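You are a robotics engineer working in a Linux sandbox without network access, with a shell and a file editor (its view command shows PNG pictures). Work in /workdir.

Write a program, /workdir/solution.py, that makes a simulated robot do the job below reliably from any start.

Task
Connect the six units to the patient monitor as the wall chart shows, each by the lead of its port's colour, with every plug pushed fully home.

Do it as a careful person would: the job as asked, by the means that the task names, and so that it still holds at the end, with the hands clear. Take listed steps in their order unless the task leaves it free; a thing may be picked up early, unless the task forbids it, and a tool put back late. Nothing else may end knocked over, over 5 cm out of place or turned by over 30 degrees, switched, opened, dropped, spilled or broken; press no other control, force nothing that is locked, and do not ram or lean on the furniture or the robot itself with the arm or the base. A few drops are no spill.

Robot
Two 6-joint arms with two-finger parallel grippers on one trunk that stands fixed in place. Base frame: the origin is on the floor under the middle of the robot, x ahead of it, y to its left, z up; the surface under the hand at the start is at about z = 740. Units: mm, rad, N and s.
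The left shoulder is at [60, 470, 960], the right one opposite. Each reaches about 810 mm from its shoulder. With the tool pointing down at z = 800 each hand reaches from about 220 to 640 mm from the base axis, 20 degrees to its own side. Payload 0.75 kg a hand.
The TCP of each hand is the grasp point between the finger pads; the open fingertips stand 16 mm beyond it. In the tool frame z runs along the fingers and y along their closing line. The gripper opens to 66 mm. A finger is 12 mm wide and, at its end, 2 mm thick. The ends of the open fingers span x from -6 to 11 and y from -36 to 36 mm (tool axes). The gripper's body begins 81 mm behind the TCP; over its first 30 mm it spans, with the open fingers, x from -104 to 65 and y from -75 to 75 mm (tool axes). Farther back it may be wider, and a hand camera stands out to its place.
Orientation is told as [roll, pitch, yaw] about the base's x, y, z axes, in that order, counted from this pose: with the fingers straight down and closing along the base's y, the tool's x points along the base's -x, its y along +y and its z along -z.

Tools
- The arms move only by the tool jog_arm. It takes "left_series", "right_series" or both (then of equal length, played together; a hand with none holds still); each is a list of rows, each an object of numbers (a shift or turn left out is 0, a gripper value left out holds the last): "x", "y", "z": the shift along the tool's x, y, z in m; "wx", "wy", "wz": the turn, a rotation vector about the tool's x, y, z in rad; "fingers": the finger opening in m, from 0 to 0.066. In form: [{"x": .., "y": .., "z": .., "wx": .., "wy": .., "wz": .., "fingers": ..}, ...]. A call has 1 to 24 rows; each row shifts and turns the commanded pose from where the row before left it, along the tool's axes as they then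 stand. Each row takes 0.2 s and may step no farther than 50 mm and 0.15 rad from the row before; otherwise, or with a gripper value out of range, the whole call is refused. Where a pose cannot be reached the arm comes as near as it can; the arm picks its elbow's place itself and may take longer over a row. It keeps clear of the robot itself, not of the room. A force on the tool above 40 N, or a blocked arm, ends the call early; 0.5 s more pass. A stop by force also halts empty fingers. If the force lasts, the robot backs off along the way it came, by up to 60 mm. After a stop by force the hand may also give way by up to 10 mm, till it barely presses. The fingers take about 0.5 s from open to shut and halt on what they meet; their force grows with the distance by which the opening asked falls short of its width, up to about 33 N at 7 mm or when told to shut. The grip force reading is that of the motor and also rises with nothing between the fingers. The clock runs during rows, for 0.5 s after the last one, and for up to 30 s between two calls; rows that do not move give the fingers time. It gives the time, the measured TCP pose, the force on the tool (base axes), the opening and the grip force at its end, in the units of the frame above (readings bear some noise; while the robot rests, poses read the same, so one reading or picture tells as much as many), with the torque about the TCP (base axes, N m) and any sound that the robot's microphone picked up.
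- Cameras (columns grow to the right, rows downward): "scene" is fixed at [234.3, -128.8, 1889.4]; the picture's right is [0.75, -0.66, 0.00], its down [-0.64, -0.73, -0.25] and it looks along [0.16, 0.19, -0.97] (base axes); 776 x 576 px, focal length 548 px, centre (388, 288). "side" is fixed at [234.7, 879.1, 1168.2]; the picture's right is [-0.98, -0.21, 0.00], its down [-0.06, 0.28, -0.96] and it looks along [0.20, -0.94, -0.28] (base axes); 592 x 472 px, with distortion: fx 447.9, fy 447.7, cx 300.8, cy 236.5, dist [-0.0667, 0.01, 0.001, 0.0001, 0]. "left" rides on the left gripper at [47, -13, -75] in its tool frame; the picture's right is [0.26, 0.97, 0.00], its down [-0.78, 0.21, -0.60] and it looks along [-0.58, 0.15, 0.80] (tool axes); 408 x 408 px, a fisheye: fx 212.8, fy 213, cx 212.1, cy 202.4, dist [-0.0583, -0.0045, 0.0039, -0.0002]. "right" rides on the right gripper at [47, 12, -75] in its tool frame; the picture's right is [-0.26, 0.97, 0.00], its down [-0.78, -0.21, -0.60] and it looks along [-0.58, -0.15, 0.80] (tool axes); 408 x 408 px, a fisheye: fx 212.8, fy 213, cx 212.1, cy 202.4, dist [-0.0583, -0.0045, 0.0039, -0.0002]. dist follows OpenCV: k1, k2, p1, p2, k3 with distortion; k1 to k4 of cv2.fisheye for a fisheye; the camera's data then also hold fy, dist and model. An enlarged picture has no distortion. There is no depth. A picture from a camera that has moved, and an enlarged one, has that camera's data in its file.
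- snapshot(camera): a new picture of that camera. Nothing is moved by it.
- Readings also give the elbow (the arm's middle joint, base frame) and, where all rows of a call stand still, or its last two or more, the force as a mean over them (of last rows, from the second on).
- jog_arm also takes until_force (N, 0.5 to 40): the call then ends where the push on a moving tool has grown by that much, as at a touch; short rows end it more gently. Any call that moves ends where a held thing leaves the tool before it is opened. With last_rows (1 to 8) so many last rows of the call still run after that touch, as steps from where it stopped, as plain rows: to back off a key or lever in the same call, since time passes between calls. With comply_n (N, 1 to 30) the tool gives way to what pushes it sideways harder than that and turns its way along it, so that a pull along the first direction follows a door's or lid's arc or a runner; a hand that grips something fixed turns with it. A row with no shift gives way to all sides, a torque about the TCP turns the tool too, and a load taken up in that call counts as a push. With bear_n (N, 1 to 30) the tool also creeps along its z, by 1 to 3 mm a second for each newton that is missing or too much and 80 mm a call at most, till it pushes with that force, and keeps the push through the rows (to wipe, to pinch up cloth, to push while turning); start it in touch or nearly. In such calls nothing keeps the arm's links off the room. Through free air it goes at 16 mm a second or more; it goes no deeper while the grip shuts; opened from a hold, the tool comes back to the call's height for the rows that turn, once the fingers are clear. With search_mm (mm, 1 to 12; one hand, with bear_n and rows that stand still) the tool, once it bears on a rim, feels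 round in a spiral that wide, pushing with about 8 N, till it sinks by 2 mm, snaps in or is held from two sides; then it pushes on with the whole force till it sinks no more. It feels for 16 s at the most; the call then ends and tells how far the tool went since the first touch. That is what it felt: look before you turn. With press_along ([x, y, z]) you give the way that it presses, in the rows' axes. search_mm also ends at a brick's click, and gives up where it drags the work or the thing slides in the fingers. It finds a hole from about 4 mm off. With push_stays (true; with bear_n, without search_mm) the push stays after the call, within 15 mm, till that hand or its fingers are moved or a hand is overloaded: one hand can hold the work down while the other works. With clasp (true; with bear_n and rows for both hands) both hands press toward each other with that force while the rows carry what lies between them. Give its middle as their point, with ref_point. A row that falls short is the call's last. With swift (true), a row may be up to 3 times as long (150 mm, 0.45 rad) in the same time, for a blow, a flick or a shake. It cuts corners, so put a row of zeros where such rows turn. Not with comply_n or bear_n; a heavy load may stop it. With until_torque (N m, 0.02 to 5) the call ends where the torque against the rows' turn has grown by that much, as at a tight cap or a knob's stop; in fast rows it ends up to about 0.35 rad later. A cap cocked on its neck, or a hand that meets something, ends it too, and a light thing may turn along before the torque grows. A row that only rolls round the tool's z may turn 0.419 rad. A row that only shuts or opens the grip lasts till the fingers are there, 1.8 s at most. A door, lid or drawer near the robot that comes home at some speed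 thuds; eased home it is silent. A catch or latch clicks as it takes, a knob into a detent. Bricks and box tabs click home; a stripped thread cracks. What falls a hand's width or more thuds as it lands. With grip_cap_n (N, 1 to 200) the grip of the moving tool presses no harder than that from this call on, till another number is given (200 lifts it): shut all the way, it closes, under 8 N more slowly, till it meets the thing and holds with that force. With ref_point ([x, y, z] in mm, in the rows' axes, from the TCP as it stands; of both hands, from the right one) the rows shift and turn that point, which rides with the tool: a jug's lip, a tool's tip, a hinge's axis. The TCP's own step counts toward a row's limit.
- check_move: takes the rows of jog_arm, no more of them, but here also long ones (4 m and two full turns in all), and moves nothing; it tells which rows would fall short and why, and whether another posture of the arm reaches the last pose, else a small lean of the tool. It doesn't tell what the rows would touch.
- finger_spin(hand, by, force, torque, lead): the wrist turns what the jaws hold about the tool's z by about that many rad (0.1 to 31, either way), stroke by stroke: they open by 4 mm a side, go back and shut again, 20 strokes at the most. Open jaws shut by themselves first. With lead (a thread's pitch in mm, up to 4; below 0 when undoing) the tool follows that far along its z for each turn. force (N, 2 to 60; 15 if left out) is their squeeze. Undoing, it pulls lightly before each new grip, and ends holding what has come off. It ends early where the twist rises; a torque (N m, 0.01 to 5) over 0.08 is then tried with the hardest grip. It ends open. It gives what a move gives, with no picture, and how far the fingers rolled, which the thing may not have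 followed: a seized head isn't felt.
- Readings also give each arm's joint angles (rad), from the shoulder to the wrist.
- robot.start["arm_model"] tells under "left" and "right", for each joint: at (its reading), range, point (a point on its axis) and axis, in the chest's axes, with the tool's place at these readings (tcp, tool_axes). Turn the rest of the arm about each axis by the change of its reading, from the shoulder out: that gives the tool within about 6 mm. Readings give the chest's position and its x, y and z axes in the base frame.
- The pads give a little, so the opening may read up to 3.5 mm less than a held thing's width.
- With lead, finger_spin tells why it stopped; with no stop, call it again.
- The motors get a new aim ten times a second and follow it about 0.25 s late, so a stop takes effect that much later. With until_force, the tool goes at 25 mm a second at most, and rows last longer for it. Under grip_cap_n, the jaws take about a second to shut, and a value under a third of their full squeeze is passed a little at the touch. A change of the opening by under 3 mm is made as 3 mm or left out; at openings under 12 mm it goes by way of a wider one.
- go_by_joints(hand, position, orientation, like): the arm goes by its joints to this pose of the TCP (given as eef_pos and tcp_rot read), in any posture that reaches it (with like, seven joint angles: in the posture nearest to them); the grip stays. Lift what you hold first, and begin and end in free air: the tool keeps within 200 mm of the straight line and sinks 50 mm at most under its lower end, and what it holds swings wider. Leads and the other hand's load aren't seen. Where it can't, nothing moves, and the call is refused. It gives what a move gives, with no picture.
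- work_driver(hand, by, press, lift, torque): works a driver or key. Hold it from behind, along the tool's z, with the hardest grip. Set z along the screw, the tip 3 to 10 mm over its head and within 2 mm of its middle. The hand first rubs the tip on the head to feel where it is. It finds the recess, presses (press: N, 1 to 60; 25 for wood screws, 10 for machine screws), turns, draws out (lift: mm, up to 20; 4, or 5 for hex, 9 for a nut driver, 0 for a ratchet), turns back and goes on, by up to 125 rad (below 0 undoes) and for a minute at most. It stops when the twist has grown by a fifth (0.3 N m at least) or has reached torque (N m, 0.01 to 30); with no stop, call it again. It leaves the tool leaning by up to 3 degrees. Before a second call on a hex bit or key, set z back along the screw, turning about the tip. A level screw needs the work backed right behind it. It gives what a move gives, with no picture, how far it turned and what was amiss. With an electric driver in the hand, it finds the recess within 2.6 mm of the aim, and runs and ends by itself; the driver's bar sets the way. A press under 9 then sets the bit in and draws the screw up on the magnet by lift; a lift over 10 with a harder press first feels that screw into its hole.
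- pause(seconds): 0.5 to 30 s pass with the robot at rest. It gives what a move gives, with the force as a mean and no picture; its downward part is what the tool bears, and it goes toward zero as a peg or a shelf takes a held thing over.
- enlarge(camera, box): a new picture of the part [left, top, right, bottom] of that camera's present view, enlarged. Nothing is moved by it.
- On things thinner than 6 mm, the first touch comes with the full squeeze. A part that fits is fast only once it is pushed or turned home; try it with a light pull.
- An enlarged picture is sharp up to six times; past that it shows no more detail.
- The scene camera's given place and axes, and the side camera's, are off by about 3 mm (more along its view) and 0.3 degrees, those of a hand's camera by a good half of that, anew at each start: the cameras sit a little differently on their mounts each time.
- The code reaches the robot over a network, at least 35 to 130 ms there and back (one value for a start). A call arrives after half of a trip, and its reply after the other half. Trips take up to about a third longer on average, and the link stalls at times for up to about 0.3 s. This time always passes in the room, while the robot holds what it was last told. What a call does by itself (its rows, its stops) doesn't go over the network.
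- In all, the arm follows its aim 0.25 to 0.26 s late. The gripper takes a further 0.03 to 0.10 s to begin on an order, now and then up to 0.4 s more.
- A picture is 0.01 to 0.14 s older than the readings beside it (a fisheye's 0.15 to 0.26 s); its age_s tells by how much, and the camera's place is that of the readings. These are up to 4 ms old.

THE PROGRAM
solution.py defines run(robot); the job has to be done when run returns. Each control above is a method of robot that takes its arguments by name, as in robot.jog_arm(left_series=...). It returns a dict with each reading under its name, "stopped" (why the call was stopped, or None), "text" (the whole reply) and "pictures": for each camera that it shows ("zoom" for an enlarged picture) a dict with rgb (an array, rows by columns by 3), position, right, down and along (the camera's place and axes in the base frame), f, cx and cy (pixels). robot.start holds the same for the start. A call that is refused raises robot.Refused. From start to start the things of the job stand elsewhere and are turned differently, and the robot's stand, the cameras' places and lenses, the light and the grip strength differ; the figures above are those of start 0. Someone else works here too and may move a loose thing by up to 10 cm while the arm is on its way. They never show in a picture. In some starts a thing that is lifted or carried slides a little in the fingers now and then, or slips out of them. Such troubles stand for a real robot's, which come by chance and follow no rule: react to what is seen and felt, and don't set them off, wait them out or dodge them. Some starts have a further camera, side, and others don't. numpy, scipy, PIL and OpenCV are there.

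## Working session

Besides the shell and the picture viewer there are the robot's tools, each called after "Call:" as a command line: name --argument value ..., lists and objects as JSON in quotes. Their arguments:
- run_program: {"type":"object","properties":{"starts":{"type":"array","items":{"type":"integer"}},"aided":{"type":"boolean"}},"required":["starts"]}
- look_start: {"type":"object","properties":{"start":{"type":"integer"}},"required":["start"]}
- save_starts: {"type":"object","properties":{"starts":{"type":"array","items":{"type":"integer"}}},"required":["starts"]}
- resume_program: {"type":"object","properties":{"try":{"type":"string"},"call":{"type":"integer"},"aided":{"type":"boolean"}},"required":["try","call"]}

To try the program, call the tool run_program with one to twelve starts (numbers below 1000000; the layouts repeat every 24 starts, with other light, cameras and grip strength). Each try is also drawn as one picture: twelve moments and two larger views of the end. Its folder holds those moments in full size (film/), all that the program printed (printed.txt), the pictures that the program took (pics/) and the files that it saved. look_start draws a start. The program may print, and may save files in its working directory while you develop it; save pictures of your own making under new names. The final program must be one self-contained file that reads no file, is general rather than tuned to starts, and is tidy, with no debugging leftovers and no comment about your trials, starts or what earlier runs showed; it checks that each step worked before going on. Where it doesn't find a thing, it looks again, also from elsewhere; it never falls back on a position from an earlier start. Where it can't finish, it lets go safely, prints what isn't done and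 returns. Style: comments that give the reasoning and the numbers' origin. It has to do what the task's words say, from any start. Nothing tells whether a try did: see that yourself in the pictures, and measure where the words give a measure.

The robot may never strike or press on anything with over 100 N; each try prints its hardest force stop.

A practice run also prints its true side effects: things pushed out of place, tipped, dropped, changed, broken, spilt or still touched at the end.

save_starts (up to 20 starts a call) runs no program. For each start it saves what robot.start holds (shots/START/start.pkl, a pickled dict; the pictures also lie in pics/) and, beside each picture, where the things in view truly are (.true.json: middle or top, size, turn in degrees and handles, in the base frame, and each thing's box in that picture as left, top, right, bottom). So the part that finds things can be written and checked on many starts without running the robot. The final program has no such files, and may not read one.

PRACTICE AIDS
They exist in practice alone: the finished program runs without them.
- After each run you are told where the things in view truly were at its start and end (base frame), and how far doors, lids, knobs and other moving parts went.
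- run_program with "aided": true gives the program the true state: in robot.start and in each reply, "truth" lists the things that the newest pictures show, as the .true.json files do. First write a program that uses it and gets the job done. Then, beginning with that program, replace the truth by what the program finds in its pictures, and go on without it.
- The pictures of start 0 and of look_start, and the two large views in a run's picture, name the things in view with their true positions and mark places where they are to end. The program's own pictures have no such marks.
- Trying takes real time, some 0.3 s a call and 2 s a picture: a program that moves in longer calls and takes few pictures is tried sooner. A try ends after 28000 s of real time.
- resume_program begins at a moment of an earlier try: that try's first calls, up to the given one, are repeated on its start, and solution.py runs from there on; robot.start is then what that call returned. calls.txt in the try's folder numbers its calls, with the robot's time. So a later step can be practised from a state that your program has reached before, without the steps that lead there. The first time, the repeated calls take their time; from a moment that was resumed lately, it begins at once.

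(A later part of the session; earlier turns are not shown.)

```bash
cd /workdir && cat src/m1_geom.py src/m3_arm.py
```

```text
import collections
import itertools

import cv2
import numpy as np
from scipy.spatial import ConvexHull
from scipy.spatial.transform import Rotation

# ---------------------------------------------------------------- the things
# Sizes are in mm, measured in calibrated pictures. A device's frame lies on its face at the middle of its
# port (of the row of ports, for the monitor), x into the device, z up. A plug's frame lies in the middle of
# its body, x towards the tip.
TABLE = 740.
PORT_HEIGHT = 40.
PLATE = (30., 26.)                  # the coloured plate round each port
ROW = {'yellow': 90., 'red': 54., 'blue': 18., 'green': -18., 'black': -54., 'orange': -90.}  # plates on the monitor
COLOURS = tuple(ROW)
BODY = np.array([14., 9., 7.])      # half sizes of a plug's body
RELIEF = 12.                        # the cone between body and cable
TIP = {'yellow': 30., 'red': 9., 'blue': 9., 'green': 13., 'black': 9.5, 'orange': 30.}
SHORT = ('yellow', 'orange')           # these leads are 300 mm long, the others 500
ROUND = ('yellow', 'black', 'orange')  # these tips go in at any roll


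# ---------------------------------------------------------------- poses
def frame(R=np.eye(3), t=(0, 0, 0)):
    T = np.eye(4)
    T[:3, :3], T[:3, 3] = R, t
    return T


def turn(v):
    return cv2.Rodrigues(np.array(v, float))[0]


def turn_of(R):
    return Rotation.from_matrix(R).as_rotvec()


def inv(T):
    return frame(T[:3, :3].T, -T[:3, :3].T @ T[:3, 3])


def apply(T, P):
    return np.asarray(P, float) @ T[:3, :3].T + T[:3, 3]


def norm(v):
    return np.linalg.norm(v, axis=-1)


def unit(v):
    return v / (norm(v)[..., None] + 1e-12)


def wrap(a):
    return (a + np.pi) % (2 * np.pi) - np.pi


def nudge(T, d):
    """T shifted by d[:3] and turned by d[3:], in its own axes."""
    return T @ frame(turn(d[3:]), d[:3])


def offset(A, B):
    """The nudge that takes A to B."""
    D = inv(A) @ B
    return np.r_[D[:3, 3], turn_of(D[:3, :3])]


def adjoint(T):
    """Rewrites a small nudge of the frame T as one of the frame that T is given in."""
    R = T[:3, :3]
    return np.block([[R, np.cross(T[:3, 3], R.T).T], [np.zeros((3, 3)), R]])


def shifted(T, d):
    return frame(T[:3, :3], T[:3, 3] + d)


def along(T, x, y=0., z=0.):
    return T @ frame(t=[x, y, z])


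def upright(p, yaw):
    return frame(turn([0, 0, yaw]), p)


def yaw_of(T):
    return np.arctan2(T[1, 0], T[0, 0])


def roll_of(T):
    return np.arctan2(T[2, 1], T[2, 2])


def rolled(T, angle):
    return T @ frame(turn([angle, 0, 0]))


def level(T):
    return upright(T[:3, 3], yaw_of(T))


def raised(T, height):
    return shifted(T, [0, 0, height])


def lattice(*axes):
    return np.array(list(itertools.product(*axes)), float)


def spread(*sigma):
    return np.diag(np.square(sigma))


# ---------------------------------------------------------------- the arms' geometry
# Link lengths, joint senses and ranges are those of robot.start["arm_model"].
DOWN = np.diag([-1., 1., -1.])
SHOULDER = {'left': np.array([60., 470., 960.]), 'right': np.array([60., -470., 960.])}
SENSE = {'left': np.array([-1., 1., 1., -1., 1., -1.]), 'right': np.ones(6)}
UPPER, FORE, HAND = np.array([59.55, 0., 300.]), 300., 199.75
LOW = np.array([-3.05, -1.81, .04, -3.05, -1.83, -3.05])
HIGH = np.array([3.05, 1.22, 3.10, 3.05, 2.19, 3.05])


def about(axis, angle):
    """Turns about a coordinate axis, for an array of angles."""
    i, j = (axis + 1) % 3, (axis + 2) % 3
    R = np.zeros(np.shape(angle) + (3, 3))
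    R[..., axis, axis] = 1
    R[..., i, i] = R[..., j, j] = np.cos(angle)
    R[..., j, i] = np.sin(angle)
    R[..., i, j] = -R[..., j, i]
    return R


def links(hand, q):
    """For joint angles q[..., 6]: a point on each joint's axis, these axes, the tool's axes and the TCP."""
    upper = about(2, q[..., 0]) @ about(1, q[..., 1])
    fore = upper @ about(1, q[..., 2]) @ about(2, q[..., 3])
    R = fore @ about(1, q[..., 4]) @ about(2, q[..., 5])
    elbow = SHOULDER[hand] + upper @ UPPER
    wrist = elbow + FORE * fore[..., 2]
    zero = 0 * elbow
    points = np.stack([zero + SHOULDER[hand]] * 2 + [elbow] + [wrist] * 3, -2)
    axes = np.stack([zero + [0, 0, 1], upper[..., 1], upper[..., 1], fore[..., 2], fore[..., 1], R[..., 2]], -2)
    return points, axes, R, wrist + HAND * R[..., 2]


def forward(hand, q):
    return frame(*links(hand, q)[2:])


def jacobian(hand, q):
    """The tool's nudge for each radian of each joint."""
    points, axes, R, tcp = links(hand, q)
    return np.vstack([R.T @ np.cross(axes, tcp - points).T, R.T @ axes.T])


def postures(hand, T):
    """The two elbow-up postures (wrist bent either way) that put the tool at T."""
    w = T[:3, 3] - HAND * T[:3, 2] - SHOULDER[hand]
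    upper, lean = norm(UPPER), np.arctan2(UPPER[0], UPPER[2])
    c = (w @ w - upper ** 2 - FORE ** 2) / (2 * upper * FORE)
    if abs(c) > .995:
        return []
    bend, waist = np.arccos(c), np.arctan2(w[1], w[0])
    shoulder = np.arctan2(np.hypot(w[0], w[1]), w[2]) - np.arctan2(FORE * np.sin(bend), upper + FORE * c) - lean
    M = (about(2, waist) @ about(1, shoulder + bend + lean)).T @ T[:3, :3]
    wrist = np.arccos(np.clip(M[2, 2], -1, 1))
    return [np.array([waist, shoulder, bend + lean, np.arctan2(s * M[1, 2], s * M[0, 2]), s * wrist,
                      np.arctan2(s * M[2, 1], -s * M[2, 0])]) for s in (1, -1)]


def nearest(hand, T, q):
    return min((q + wrap(s - q) for s in postures(hand, T)), key=lambda s: np.abs(s - q).sum(), default=None)


def weight_torque(hand, q):
    """N m that gravity puts on each joint, from rough masses (kg) of upper arm, forearm and hand."""
    points, axes, R, tcp = links(hand, q)
    torque = np.zeros(6)
    for mass, place, joints in ((.8, .3 * points[1] + .7 * points[2], 2), (.75, .47 * points[2] + .53 * points[3], 3),
                                (1., tcp - 110 * R[:, 2] - 10 * R[:, 0], 6)):
        torque[:joints] += (np.cross(place - points, [0, 0, -9.81e-3 * mass]) * axes).sum(1)[:joints]
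    return torque
from m2_vision import *

# ---------------------------------------------------------------- driving an arm
# The joints are springs with friction. Fitted to command minus reading over many postures: the sag for each
# N m of weight, and the play that friction adds either way (a fixed part, and one for each N m), all in rad.
SAG = np.array([0, 2.2, 2., 12, 5, 0]) / 1e3
PLAY = np.array([2., 3.5, 4.5, 3, 3.5, 3.7]) / 1e3
PLAY_PER_TORQUE = np.array([0, 1.25, 1.2, 0, 0, 0]) / 1e3


class Trouble(Exception):
    """A step did not work; the job goes on by another way."""


class Arm:
    """One arm. q and pose are true values: the readings plus the joints' zero errors (offsets)."""
    gains = np.ones(3)  # of its camera's red, green and blue
    snapped = False     # whether a plug was heard to snap in since the last push began

    def __init__(self, robot, hand):
        self.robot, self.hand, self.side = robot, hand, np.sign(SHOULDER[hand][1])
        self.offsets = np.zeros(6)
        self.read(robot.start)
        self.given_mount = self.mount = inv(self.pose) @ camera_pose(robot.start['pictures'][hand])
        self.lens = robot.start['pictures'][hand]
        self.aim = self.readings.copy()  # the command, as joint readings
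        self.slack = np.zeros(6)         # where each joint stands within its play
        self.held = None                 # the pose of a held plug in the tool frame

    @property
    def q(self):
        return self.readings + self.offsets

    @property
    def pose(self):
        return forward(self.hand, self.q)

    def read(self, reply):
        """The pose reading is finer than the joint readings, which only settle the wrist's posture."""
        h = self.hand
        pose = frame(Rotation.from_euler('xyz', reply[h + '_tcp_rot']).as_matrix() @ DOWN, reply[h + '_eef_pos'])
        q = np.array(reply[h + '_joint angles'])[[0, 1, 3, 4, 5, 6]] * SENSE[h]
        scale = np.array([1, 1, 1, 300, 300, 300])
        J = jacobian(h, q) * scale[:, None]
        self.readings = q + np.linalg.solve(J.T @ J + 900 * np.eye(6), J.T @ (scale * offset(forward(h, q), pose)))
        self.opening = reply[h + '_grip_width']
        self.force = np.array(reply.get(h + '_mean force', reply[h + '_ft_force']), float)
        self.reply = reply

    def give(self, q):
        torque = weight_torque(self.hand, q)
        return -SAG * torque, .9 * (PLAY + PLAY_PER_TORQUE * np.abs(torque))

    def send(self, aims, rest=1, fingers=None, **options):
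        """Runs through joint commands as rows, then rests. Fingers close on the way, but open only at its end."""
        aims = list(aims) + [aims[-1] if len(aims) else self.aim] * rest
        while aims:
            # A call that ends with a straight wrist lets its two roll joints wander, so none is cut there.
            count = len(aims) if len(aims) <= 24 else max(range(16, 25), key=lambda n: min(abs(aims[n - 1][4]), .3))
            rows = []
            for aim in aims[:count]:
                step = offset(forward(self.hand, self.aim), forward(self.hand, aim)) / [1e3, 1e3, 1e3, 1, 1, 1]
                rows.append(dict(zip(('x', 'y', 'z', 'wx', 'wy', 'wz'), step.round(7).tolist())))
                play = self.give(aim)[1]
                self.slack, self.aim = np.clip(self.slack + aim - self.aim, -play, play), aim
            if fingers is not None:
                for row in rows[0 if fingers < self.opening else max(0, len(aims) - rest):]:
                    row['fingers'] = fingers / 1e3
            self.move(self.robot.jog_arm, **{self.hand + '_series': rows}, **options)
            aims = aims[count:]

    def steps(self, aims, stride):
        """The joint path through aims, cut into rows of at most stride mm and 0.13 rad."""
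        path = [self.aim]
        for aim in aims:
            start = path[-1]
            for n in itertools.count(int(np.abs(aim - start).max() / .2) + 1):
                qs = np.linspace(start, aim, n + 1)
                R, tcp = links(self.hand, qs)[2:]
                if norm(np.diff(tcp, axis=0)).max() < stride and norm(np.diff(R, axis=0)).max() < .1:
                    break
            path += list(qs[1:])
        return path[1:]

    def swing(self, route, stride=44, **options):
        """Goes through free air by straight stretches in joint space."""
        aims, last = [], self.q
        for q in route:
            sag, play = self.give(q)
            aims.append(q - self.offsets + sag + play * np.clip((q - last) / .02, -1, 1))
            last = q
        self.send(self.steps(aims, stride), **options)

    def follow(self, q, poses):
        """Postures along straight lines from the posture q through the poses; None where the arm cannot follow."""
        path = [q]
        for T in poses:
            start = forward(self.hand, path[-1])
            d = offset(start, T)
            n = int(max(norm(d[:3]) / 15, norm(d[3:]) / .08)) + 1
            for i in range(n):
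                path.append(nearest(self.hand, nudge(start, d * (i + 1) / n), path[-1]))
                if path[-1] is None or not self.within(path[-1], .03):
                    return None
        return path[1:]

    def aims_to(self, T):
        """Commands that go straight to T. They keep the present lead over the arm, and take up the play of each
        joint that has to turn back, so that the tool does not drift sideways while that joint sticks."""
        aims, last, slack, path = [], self.q, self.slack, self.follow(self.q, [T])
        if path is None:
            raise Trouble(f'the {self.hand} arm cannot follow a line')
        lead = self.aim - self.q - self.give(self.q)[0] - slack
        for q in path:
            sag, play = self.give(q)
            slack = slack + (play * np.sign(q - last) - slack) * ramp(np.abs(q - last), .0008, .002)
            aims.append(q + lead + sag + slack)
            last = q
        return aims

    def glide(self, T, stride=16, **options):
        self.send(self.steps(self.aims_to(T), stride), **options)

    def creep(self, T):
        """A short move to T. Rows scatter by a millimetre or two; an absolute command hardly does."""
        self.command(self.aims_to(T)[-1])

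    def grip(self, opening, force=200):
        self.send([], rest=4, fingers=opening, grip_cap_n=force)

    def command(self, aim):
        """Sets the joints' command outright, after which it is known exactly."""
        T, play = forward(self.hand, aim), self.give(aim)[1]
        angles = Rotation.from_matrix(T[:3, :3] @ DOWN).as_euler('xyz')
        self.slack, self.aim = np.clip(self.slack + aim - self.aim, -play, play), aim
        self.move(self.robot.go_by_joints, hand=self.hand, position=T[:3, 3].tolist(), orientation=angles.tolist(),
                  like=np.insert(aim * SENSE[self.hand], 2, 0).tolist())

    def relax(self):
        """Takes the command back to where the arm is, so that it stops pushing and will not spring forward."""
        self.command(self.readings + self.give(self.q)[0])
        self.slack = np.zeros(6)

    def move(self, control, **arguments):
        try:
            self.read(control(**arguments))
        except self.robot.Refused as refusal:
            raise Trouble(f'a move of the {self.hand} arm was refused: {refusal}') from None
        self.snapped |= 'heard: snap' in self.reply['text']
        short = any('out of reach' in key for key in self.reply)
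        if self.reply['stopped'] or short or np.abs(self.aim - self.readings).max() > .6:
            self.aim = self.readings.copy()
            raise Trouble(f'the {self.hand} arm was stopped: {self.reply["stopped"] or "out of reach"}')

    def within(self, q, margin=.1):
        """The shoulder's range limits the reach at table height, so it is used almost to its end."""
        readings, margins = q - self.offsets, margin * np.array([1, .4, 1, 1, 1, 1])
        return ((readings > LOW + margins) & (readings < HIGH - margins)).all(-1)

    def postures(self, T):
        options = (wrap(q - self.offsets) + self.offsets for q in postures(self.hand, T))
        return [q for q in options if self.within(q)]

    def view(self, point=None, radius=40):
        """The whole fisheye picture, or an enlarged one of radius mm round a point."""
        if point is None:
            return View(self.robot.snapshot(camera=self.hand)['pictures'][self.hand], self)
        # The enlargement is a flat picture that takes in all of the box, so the box is found from its corners.
        lens = View(self.lens, self)
        middle = apply(inv(lens.pose), point)
        reach = radius * norm(middle) / middle[2]
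        corners = middle + reach * np.array([[-1, -1, 0], [-1, 1, 0], [1, -1, 0], [1, 1, 0]])
        corners = lens.project(apply(lens.pose, corners))
        width = int(lens.size.min())
        half = int(np.clip(np.abs(corners - corners.mean(0)).mean(), width / 12, width / 4))
        u, v = np.clip(corners.mean(0), half + width / 9, width * 8 / 9 - half).astype(int).tolist()
        reply = self.robot.enlarge(camera=self.hand, box=[u - half, v - half, u + half, v + half])
        return View(reply['pictures']['zoom'], self)


class Push:
    """A straight push: takes a frame of the tool (its nose) along the x axis of the frame line."""
    SOFTNESS = np.array([14., 3, 4, 14, 6, 14]) / 1e3  # rad that each joint gives to a N m
    WAIST_LEAD = .095                                  # at 0.12 rad the robot takes the arm for blocked

    def __init__(self, arm, nose, line):
        self.arm, self.nose, self.line = arm, nose, line
        self.lead, arm.snapped = arm.aim - arm.q, False

    @property
    def point(self):
        return (self.arm.pose @ self.nose)[:3, 3]

    @property
    def tip(self):
        return apply(inv(self.line), self.point)

    def pose(self, depth):
        return along(self.line, depth) @ inv(self.nose)

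    def posture(self, depth):
        q = nearest(self.arm.hand, self.pose(depth), self.arm.q)
        if q is None:
            raise Trouble(f'the {self.arm.hand} arm cannot reach so far')
        return q

    def line_up(self, gaps):
        """In even steps forward the joints' friction stays the same, and the lead that it takes can be learnt."""
        self.arm.glide(self.pose(-gaps[0]))
        self.arm.creep(self.pose(-gaps[1]))
        self.lead = self.arm.aim - self.arm.q
        for gap in gaps[2:]:
            self.arm.command(self.posture(-gap) + self.lead)
            self.lead += .5 * (self.arm.aim - self.arm.q - self.lead)
            note('   gap', gap, self.tip.round(1))  # DEV

    def step(self, length, force, slant=0.):
        """Goes on by length, pressing with force (and slant times as much to the left); gives the way made.

        The waist is twenty times softer than the arm is along its reach, so a command straight ahead would press
        away from the shoulder. Each joint is therefore led by what it gives under the force. What the waist may
        not take of it is made up along the reach.
        """
        depth, point = self.tip[0], self.point
        points, axes, _, _ = links(self.arm.hand, self.arm.q)
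        give = self.SOFTNESS[:, None] * np.cross(axes, point - points) * force / 1e3
        outward = (point - points[0]) * [1, 1, 0]
        straight = give @ level(self.line)[:3, :3] @ [1, slant, 0]
        reaching = give @ outward / (outward @ self.line[:3, 0])
        share = self.WAIST_LEAD / max(abs(straight[0]), self.WAIST_LEAD)
        self.arm.command(self.posture(depth + length) + self.lead + share * straight + (1 - share) * reaching)
        note('   push', length, force, eul(inv(self.line) @ self.arm.pose @ self.nose).round(1), (self.arm.force @ self.line[:3, :3]).round(), '%.2f' % share, self.arm.opening, *extra(self.arm.reply))  # DEV
        return self.tip[0] - depth

    def withdraw(self, length):
        self.arm.relax()
        self.arm.glide(self.pose(self.tip[0] - length))
```

```bash
cd /workdir && cat src/m4_room.py src/m5_scene.py
```

```text
from m3_arm import *

# ---------------------------------------------------------------- keeping clear
def box(T, low, high, margin):
    """An obstacle: the box from low to high in the frame T, to be cleared by margin."""
    low, high = np.array(low, float), np.array(high, float)
    return inv(along(T, *(low + high) / 2)), (high - low) / 2, margin


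def shell(low, high, spacing=24):
    """Points on the faces of a box."""
    grid = np.array(list(itertools.product(*(np.linspace(a, b, int((b - a) / spacing) + 2) for a, b in zip(low, high)))))
    return grid[(np.isclose(grid, low) | np.isclose(grid, high)).any(1)]


# The hand in the tool frame, from side views of it: sections through a finger (z, the two ends in x, thickness),
# and the finger rail, the motor, the camera, and the housing that stands out on the other side.
FINGER_SECTIONS = np.array([[16, 0, 10, 2], [0, -5, 13, 9], [-18, -12, 17, 17], [-37, -20, 24, 26], [-48, -27, 30, 29],
                            [-76, -20, 20, 29]], float)
HAND_POINTS = np.vstack([shell([-20, -79, -105], [20, 79, -75]), shell([-36, -32, -150], [33, 32, -90]),
                         shell([44, -25, -92], [66, 25, -72]),
                         [[x, y, z] for y in (-25, 0, 25)
                          for x, z in ((-102, -94), (-113, -116), (-73, -137), (-66, -112), (-84, -103), (-93, -128))]])
ARM_RADIUS = 36.


def hand_points(opening):
    z = np.r_[16:-40:-9, -48, -62]
    near, far, thick = (np.interp(-z, -FINGER_SECTIONS[:, 0], column) for column in FINGER_SECTIONS[:, 1:].T)
    fingers = [np.c_[x, side * (opening / 2 + y), z] for x in (near, far) for y in (0 * thick, thick) for side in (-1, 1)]
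    return np.vstack(fingers + [HAND_POINTS])


def clearance(arm, qs, boxes, opening, held=None, share=1):
    """For each posture, how many mm the arm (and a held plug's points) keeps beyond a share of the boxes' margins."""
    joints, _, R, tcp = links(arm.hand, np.atleast_2d(qs))
    local = hand_points(opening) if held is None else np.vstack([hand_points(opening), held])
    hand = local @ R.transpose(0, 2, 1) + tcp[:, None]
    elbow, wrist = joints[:, 2:3], joints[:, 3:4]
    limbs = np.hstack([elbow + np.linspace(0, 1, 8)[:, None] * (wrist - elbow), wrist + 35 * R[:, None, :, 2]])
    points = np.hstack([hand, limbs])
    radii = np.r_[np.zeros(len(local)), np.full(limbs.shape[1], ARM_RADIUS)]
    # The hand must also stay off its own upper arm.
    upper = elbow - SHOULDER[arm.hand]
    lever = hand - SHOULDER[arm.hand]
    foot = np.clip((lever * upper).sum(-1) / (UPPER @ UPPER), 0, 1)
    least = norm(lever - foot[..., None] * upper).min(1) - 75
    middle = (points.min((0, 1)) + points.max((0, 1))) / 2
    extent = np.ptp(points, axis=(0, 1)) / 2 + ARM_RADIUS
    for into, half, margin in boxes:
        if (np.abs(apply(into, middle)) - np.abs(into[:3, :3]) @ extent - half).max() < margin + 30:
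            beyond = np.abs(apply(into, points)) - half
            distance = norm(np.maximum(beyond, 0)) + np.minimum(beyond.max(-1), 0)
            least = np.minimum(least, (distance - radii).min(1) - share * margin)
    return np.minimum(least, 30)


def plan(start, goal, free, rng, tries=150):
    """A joint path from start to goal whose postures all pass free(); None if none is found.

    Two random trees grow towards each other (RRT-connect); the path is then straightened.
    """
    def open_way(a, b):
        qs = np.linspace(a, b, int(norm((b - a) * [3, 3, 3, 1, 1.5, 1]) / .07) + 2)[1:]
        return free(qs[::-4]).all() and free(qs).all()

    if open_way(start, goal):
        return [goal]
    trees = [[start]], [[goal]]
    for i in range(tries):
        grown, other = trees[i % 2], trees[1 - i % 2]
        # Raising the arm is what mostly helps, so the samples lean that way.
        aim = start + rng.uniform(-.1, 1.1) * (goal - start) + rng.normal([0, -.3, -.05, 0, 0, 0], [.2, .25, .25, .4, .4, .4])
        branch = min(grown, key=lambda path: norm(path[-1] - aim))
        aim = branch[-1] + (aim - branch[-1]) * min(1, rng.uniform(.2, 1.5) / norm(aim - branch[-1]))
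        if not open_way(branch[-1], aim):
            continue
        grown.append(branch + [aim])
        for rest in sorted(other, key=lambda path: norm(path[-1] - aim))[:2]:
            if open_way(aim, rest[-1]):
                path = (grown[-1] + rest[::-1])[::-1 if i % 2 else 1]
                route, at = [], 0
                while at < len(path) - 1:
                    at = next(k for k in range(len(path) - 1, at, -1) if k == at + 1 or open_way(path[at], path[k]))
                    route.append(path[at])
                return route
    return None


# ---------------------------------------------------------------- calibration
class Calibration:
    """Finds the joints' zero errors, the cameras' mounts, the table's height and the devices' places together.

    The readings are degrees off, but by constant errors of the joints. Every sighting of an upright device
    whose port lies at a known height constrains these errors, and a least-squares fit over all sightings
    leaves about 0.5 mm.
    """
    # Doubt before any sighting: waist, shoulder, elbow and the three wrist joints, then the camera's mount.
    ARM_DOUBT = np.array([.03, .012, .012, .08, .05, .08, 2.5, 2.5, 2.5, .004, .004, .004])

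    def __init__(self, arms):
        self.arms, self.sightings, self.devices, self.table = arms, [], {}, TABLE
        self.cov = spread(*np.tile(self.ARM_DOUBT, len(arms)), 2.)

    def slopes(self, name, arm, q):
        """How the device's pose as seen from posture q changes with each unknown."""
        T, tool = self.devices[name], forward(arm.hand, q)
        first = 12 * len(self.arms)
        a, d = 12 * self.arms.index(arm), first + 1 + 3 * list(self.devices).index(name)
        J = np.zeros((6, first + 1 + 3 * len(self.devices)))
        J[:, a:a + 6] = -adjoint(inv(T) @ tool) @ jacobian(arm.hand, q)
        J[:, a + 6:a + 12] = -adjoint(inv(T) @ tool @ arm.mount)
        J[2, first] = J[0, d] = J[1, d + 1] = J[5, d + 2] = 1
        return J

    def doubt(self, name, arm, q):
        J = self.slopes(name, arm, q)
        return J @ self.cov @ J.T

    def add(self, name, fit):
        self.sightings.append((name, fit.view, inv(fit.view.pose) @ fit.pose, *fit.evidence()))
        self.devices.setdefault(name, fit.pose)
        first, count = 12 * len(self.arms), len(self.devices)
        prior = np.r_[np.tile(self.ARM_DOUBT, len(self.arms)), 2., np.tile([300, 300, 1], count)] ** -2.
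        for _ in range(4):
            for key, T in self.devices.items():
                self.devices[key] = upright([*T[:2, 3], self.table + PORT_HEIGHT], yaw_of(T))
            known = np.concatenate([np.r_[arm.offsets, offset(arm.given_mount, arm.mount)] for arm in self.arms])
            H, g = np.diag(prior), -prior * np.r_[known, self.table - TABLE, np.zeros(3 * count)]
            for key, view, seen, info, pull in self.sightings:
                view.place()
                J = self.slopes(key, view.arm, view.readings + view.arm.offsets)
                miss = offset(seen, inv(view.pose) @ self.devices[key])
                H, g = H + J.T @ info @ J, g + J.T @ (pull - info @ miss)
            step = np.linalg.solve(H, g)
            for arm, change in zip(self.arms, step[:first].reshape(-1, 12)):
                arm.offsets, arm.mount = arm.offsets + change[:6], nudge(arm.mount, change[6:])
            self.table += step[first]
            for key, (x, y, yaw) in zip(list(self.devices), step[first + 1:].reshape(-1, 3)):
                self.devices[key] = nudge(self.devices[key], np.array([x, y, step[first], 0, 0, yaw]))
        self.cov = np.linalg.inv(H)
from m4_room import *

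# ---------------------------------------------------------------- the bench
STAND = box(np.eye(4), [-400, -610, 0], [182, 610, 834], 8)  # the slab that carries the arms
OPEN = 66.
UNIT_PLACES = np.r_[-120:100:3.], np.r_[-620:-140:3., 140:620:3.]  # where units are looked for, beside the monitor
MONITOR = [0, -121, -40], [112, 121, 172]  # its corners, from the middle of its ports
DEPTH, HALF_WIDTH = 110., 34.  # of a unit
TOP = {'red': 116, 'blue': 92, 'yellow': 116, 'orange': 88, 'green': 66, 'black': 66}  # over the port, with cuff or button
PARK = np.array([0., -.45, 1.75, 0., 1.5, 0.])               # drawn back, clear of the bench and of the other arm


def label(name):
    return name if name == 'monitor' else name + ' unit'


def sight_pose(arm, eye, target, towards, roll):
    """The tool pose that puts the camera at eye and the target in the direction towards (tool axes)."""
    line = unit(target - eye)
    level = unit(np.cross([0, 0, 1], line))
    R = turn(roll * line) @ Rotation.align_vectors([line, level], [unit(towards), [0, 1, 0]], [1e4, 1])[0].as_matrix()
    return frame(R, eye - R @ arm.mount[:3, 3])


class Bench:
    """What is known of the monitor and the units, and moves that keep clear of them."""

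    def __init__(self, robot):
        self.arms = [Arm(robot, hand) for hand in SHOULDER]
        self.calibration = Calibration(self.arms)
        self.devices = self.calibration.devices
        self.rng = np.random.default_rng(1)
        self.colours = []  # of the units, once they have been looked for
        self.busy = None   # the arm that is out over the bench

    @property
    def table(self):
        return self.calibration.table

    def obstacles(self, margin):
        boxes = [STAND, box(np.eye(4), [-100, -900, 0], [1200, 900, self.table - 4], margin)]
        if 'monitor' not in self.devices:
            return boxes + [box(np.eye(4), [440, -900, 0], [1200, 900, 960], margin)]
        monitor = self.devices['monitor']
        boxes += [box(monitor, *MONITOR, margin), box(monitor, [130, -900, -40], [400, 900, 900], 0)]
        if self.colours:
            return boxes + [box(self.devices[c], [0, -35, -40], [112, 35, TOP[c]], margin) for c in self.colours]
        return boxes + [box(monitor, [-50, -700, -40], [200, 700, 112], margin)]

    def hidden(self, view, P):
        """Whether a device stands between the camera and the points."""
        covered = np.zeros(P.shape[:-1], bool)
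        for name, T in self.devices.items():
            centre, half = ([57, 0, 65], [55, 120, 105]) if name == 'monitor' else ([57, 0, 10], [55, 34, 50])
            covered |= crosses_box(apply(inv(T), view.eye), apply(inv(T), P), centre, half) < 1
        return covered

    def free(self, arm, margin, ends=(), opening=None, held=None, leeway=0.):
        """A test of postures. The margin shrinks towards the ends of a move, which may lie close to things; a move
        that begins in touch with something may go no deeper."""
        boxes, opening, tcps = self.obstacles(margin), opening or arm.opening, [links(arm.hand, q)[3] for q in ends]
        if ends:
            leeway = max(leeway, 1 - clearance(arm, ends[0], boxes, opening, held, 0)[0])

        def test(qs):
            share = np.min([np.ones(len(qs))] + [norm(links(arm.hand, qs)[3] - tcp) / 150 for tcp in tcps], 0)
            return arm.within(qs, .03) & (clearance(arm, qs, boxes, opening, held, share) > -leeway)
        return test

    def travel(self, arm, q, margin=25, opening=None):
        self.use(arm)
        for margin in (margin, margin / 3):
            route = plan(arm.q, q, self.free(arm, margin, [arm.q, q], min(arm.opening, opening or OPEN)), self.rng)
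            if route:
                return arm.swing(route, rest=3, fingers=opening)
        raise Trouble(f'no free way for the {arm.hand} arm')

    def use(self, arm):
        """One arm at a time is out over the bench."""
        if self.busy not in (None, arm):
            self.travel(self.busy, PARK)
        self.busy = arm

    def arms_for(self, point):
        """The arm on the point's side first; near the middle, the one that is out already."""
        return sorted(self.arms, key=lambda arm: -arm.side * point[1] - 200 * (arm is self.busy))

    def viewpoints(self, arm, target, low, high, count, margin, roll=.3):
        """Postures from which the camera, somewhere in the box low to high, sees the target past the fingers."""
        options = []
        for _ in range(count):
            towards = np.array([5, 0, 16]) - arm.mount[:3, 3] + self.rng.uniform([0, -12, 0], [18, 12, 0])
            T = sight_pose(arm, self.rng.uniform(low, high), target, towards, self.rng.uniform(-roll, roll))
            options += [q for q in arm.postures(T) if abs(q[4]) > .25]
        options = np.reshape(options, (-1, 6))
        return options[self.free(arm, margin, opening=OPEN)(options)] if len(options) else options

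    def calibrate(self, arm, wanted=7):
        """Sights the monitor from the postures that tell most about the arm's errors."""
        count = 0
        for _ in range(2 * wanted):
            if count < 2:
                target = apply(self.devices['monitor'], [0, 0, 50]) if self.devices else np.array([520., 0, 820])
                options = self.viewpoints(arm, target, [170, -120, 960], [260, 120, 1060], 20, 70)
                q = min(options, key=lambda q: norm(q - arm.q) - 3 * np.sign(q[4]))
            else:
                monitor = self.devices['monitor']
                target = apply(monitor, [0, 0, 55])
                options = self.viewpoints(arm, target, target + [-330, -230, 30], target + [-170, 230, 220], 80, 50, 1.)
                precision = np.linalg.inv(spread(.7, .7, .7, .003, .003, .003))
                q = max(options, key=lambda q: np.linalg.slogdet(
                    np.eye(6) + precision @ self.calibration.doubt('monitor', arm, q))[1] - .1 * norm(q - arm.q))
            self.travel(arm, q, 45)
            view = arm.view(target, 170 if count == 0 else 135)
            guess = find_row(view, self.table + PORT_HEIGHT)
            if guess is None:
                note('no row')  # DEV
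                continue
            view.balance(apply(guess, lattice([0], np.r_[-100:101:4], np.r_[18:42:4])), 1 / (count + 1))
            fit = Fit(view, guess, spread(8, 4, 4, .07, .07, .07), device_model('monitor'))
            note(arm.hand, q, fit.hits, '%.2f' % fit.share, eul(fit.pose))  # DEV
            if fit.share > .7 and fit.hits > 200:
                self.calibration.add('monitor', fit)
                note('     ', np.degrees(arm.offsets), eul(self.devices['monitor']), self.table)  # DEV
                count += 1
                if count == wanted:
                    return
        if count < 4:
            raise Trouble('the monitor was not found')

    def face(self, target, low, high):
        """Turns a camera on a target, by the nearest free posture that has it in a box relative to the target."""
        for count, arm in itertools.product((30, 200), self.arms_for(target)):
            options = self.viewpoints(arm, target, target + low, target + high, count, 30)
            if len(options):
                self.travel(arm, min(options, key=lambda q: norm(q - arm.q) - 3 * np.sign(q[4])), opening=OPEN)
                return arm
        raise Trouble('the cameras find no place to look from')

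    def find_units(self, side):
        """Looks along one side of the monitor, further views following only while a unit is missing."""
        monitor = self.devices['monitor']
        for y, x in ((240, -250), (370, -250), (170, -170), (300, -170), (450, -220), (540, -250), (280, -300)):
            if sum((T[1, 3] - monitor[1, 3]) * side > 100 for T in self.devices.values()) == 3:
                return
            target = apply(monitor, [-15, side * y, 0])
            view = self.face(target, [x - 30, -60, 150], [x + 30, 60, 200]).view(target, 125)
            for colour in COLOURS:
                if colour in self.devices:
                    continue
                guess = find_plate(view, monitor, colour, *UNIT_PLACES, self.port(colour, 'monitor'))
                if guess is not None:
                    fit = Fit(view, guess, spread(3, 3, 1, .004, .004, .2), device_model(colour))
                    note(colour, fit.hits, eul(inv(monitor) @ fit.pose))  # DEV
                    if fit.share > .7 and fit.hits > 55:
                        self.calibration.add(colour, fit)

    def port(self, colour, name):
        return along(self.devices[name], 0, ROW[colour] if name == 'monitor' else 0)

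    def sight(self, view, colour, name, reach, hidden=None):
        """Whether the view shows a device's plate within reach of where it was; if so, the device is placed anew."""
        other = self.devices.get(colour, np.eye(4)) if name == 'monitor' else self.port(colour, 'monitor')
        found = find_plate(view, self.port(colour, name), colour, np.r_[-reach:reach:3.], np.r_[-reach:reach:1.5], other)
        for port in [self.port(colour, name)][:name == 'monitor'] + [found][:found is not None]:
            guess = port @ inv(self.port(colour, name)) @ self.devices[name]
            for yaw in (.01, .06, .2) if name == 'monitor' else (.08, .3):
                fit = Fit(view, guess, spread(4, 2.5, 1, .003, .003, yaw), device_model(name), hidden)
                note('port', name, fit.hits, '%.2f' % fit.share, eul(inv(self.devices[name]) @ fit.pose))  # DEV
                if fit.hits > 40 and fit.share > .62:
                    self.devices[name] = level(fit.pose)
                    return True
        return False

    def find_device(self, colour, name, hidden=None, aside=0):
        """Looks for a device where it was, then more widely and from elsewhere."""
        target = self.port(colour, name)[:3, 3]
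        for reach, back, side in ((45, 150, aside), (120, 230, 0), (120, 200, 90), (120, 200, -90)):
            view = self.face(target, [-back - 40, side - 35, 150], [-back, side + 35, 200]).view(target, reach + 20)
            if self.sight(view, colour, name, reach, hidden):
                return view
        raise Trouble(f'the {colour} port of the {label(name)} was not found')

    def slack(self, name):
        """How far a unit stands before the rail. All devices are equally deep, and the monitor stands against it."""
        rear = apply(inv(self.devices['monitor']) @ self.devices[name], lattice([DEPTH], (-HALF_WIDTH, HALF_WIDTH), [0]))
        return DEPTH - rear[:, 0].max()

    def fingertips_before(self, line, opening):
        """Brings a hand's fingertips before a device's face, ready to push along a line."""
        options = []
        for (rank, arm), tilt in itertools.product(enumerate(self.arms_for(line[:3, 3])), np.radians([45, 55, 35])):
            nose = frame((turn([0, -tilt, 0]) @ DOWN).T, [0, 0, 15.5])  # between the fingertips' front corners
            for q in arm.postures(along(line, -30) @ inv(nose)):
                path = arm.follow(q, [along(line, -8) @ inv(nose)])
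                if path and self.free(arm, 3, opening=opening)(np.array(path)).all():
                    cost = norm(q - arm.q) + 25 * max(0, .4 - abs(q[4])) + 8 * abs(tilt - np.pi / 4) + 4 * rank
                    options.append((cost + 20 * (not arm.follow(q, [along(line, 45) @ inv(nose)])), arm, nose, q))
        if not options:
            raise Trouble('a device that stands off the rail cannot be reached')
        _, arm, nose, q = min(options, key=lambda option: option[0])
        self.travel(arm, q, opening=opening)
        push = Push(arm, nose, line)
        push.line_up((16, 9, 2))
        return push

    def back_up_monitor(self):
        """Slides the monitor against the rail: pushed at an outer port it turns away at 14 N, and a plug takes up to
        25. Its ends are pushed by turns; each push brings the other end forward by a third as much."""
        ahead = np.median([yaw_of(T) for T in self.devices.values()])
        side = 1 if yaw_of(self.devices['monitor']) > ahead else -1
        for count in range(7):
            line = along(self.devices['monitor'], 0, 72 * side)
            push, force = self.fingertips_before(line, 18), 11
            while force < 21 and norm(push.arm.force) < 30 and push.tip[0] < 35:
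                made = push.step(2, force)
                force += 3 if made < 1.5 else -1.5 * (made > 5)  # at speed it would strike the rail
            made = max(0, push.tip[0])
            note('backed monitor', push.tip.round(1))  # DEV
            push.withdraw(40)
            if made > 2:  # it turns about a point some 135 mm from the push
                self.devices['monitor'] = along(line @ upright([made, 0, 0], -side * made / 135), 0, -72 * side)
                self.find_device('blue', 'monitor')
            if count and made < 6:
                return
            side = -side

    def back_up(self, colour):
        """Slides a unit straight back until the rail holds it: it gives way to 2 N."""
        push = self.fingertips_before(self.devices[colour], 30)
        while push.tip[0] < 130 and (push.step(8, 3) > 3 or push.step(2.5, 7) > 1.2):
            pass
        self.devices[colour] = along(push.line, max(0, push.tip[0] - 1))
        note('backed', colour, push.tip, 'slack %.0f' % self.slack(colour))  # DEV
        push.withdraw(40)
```

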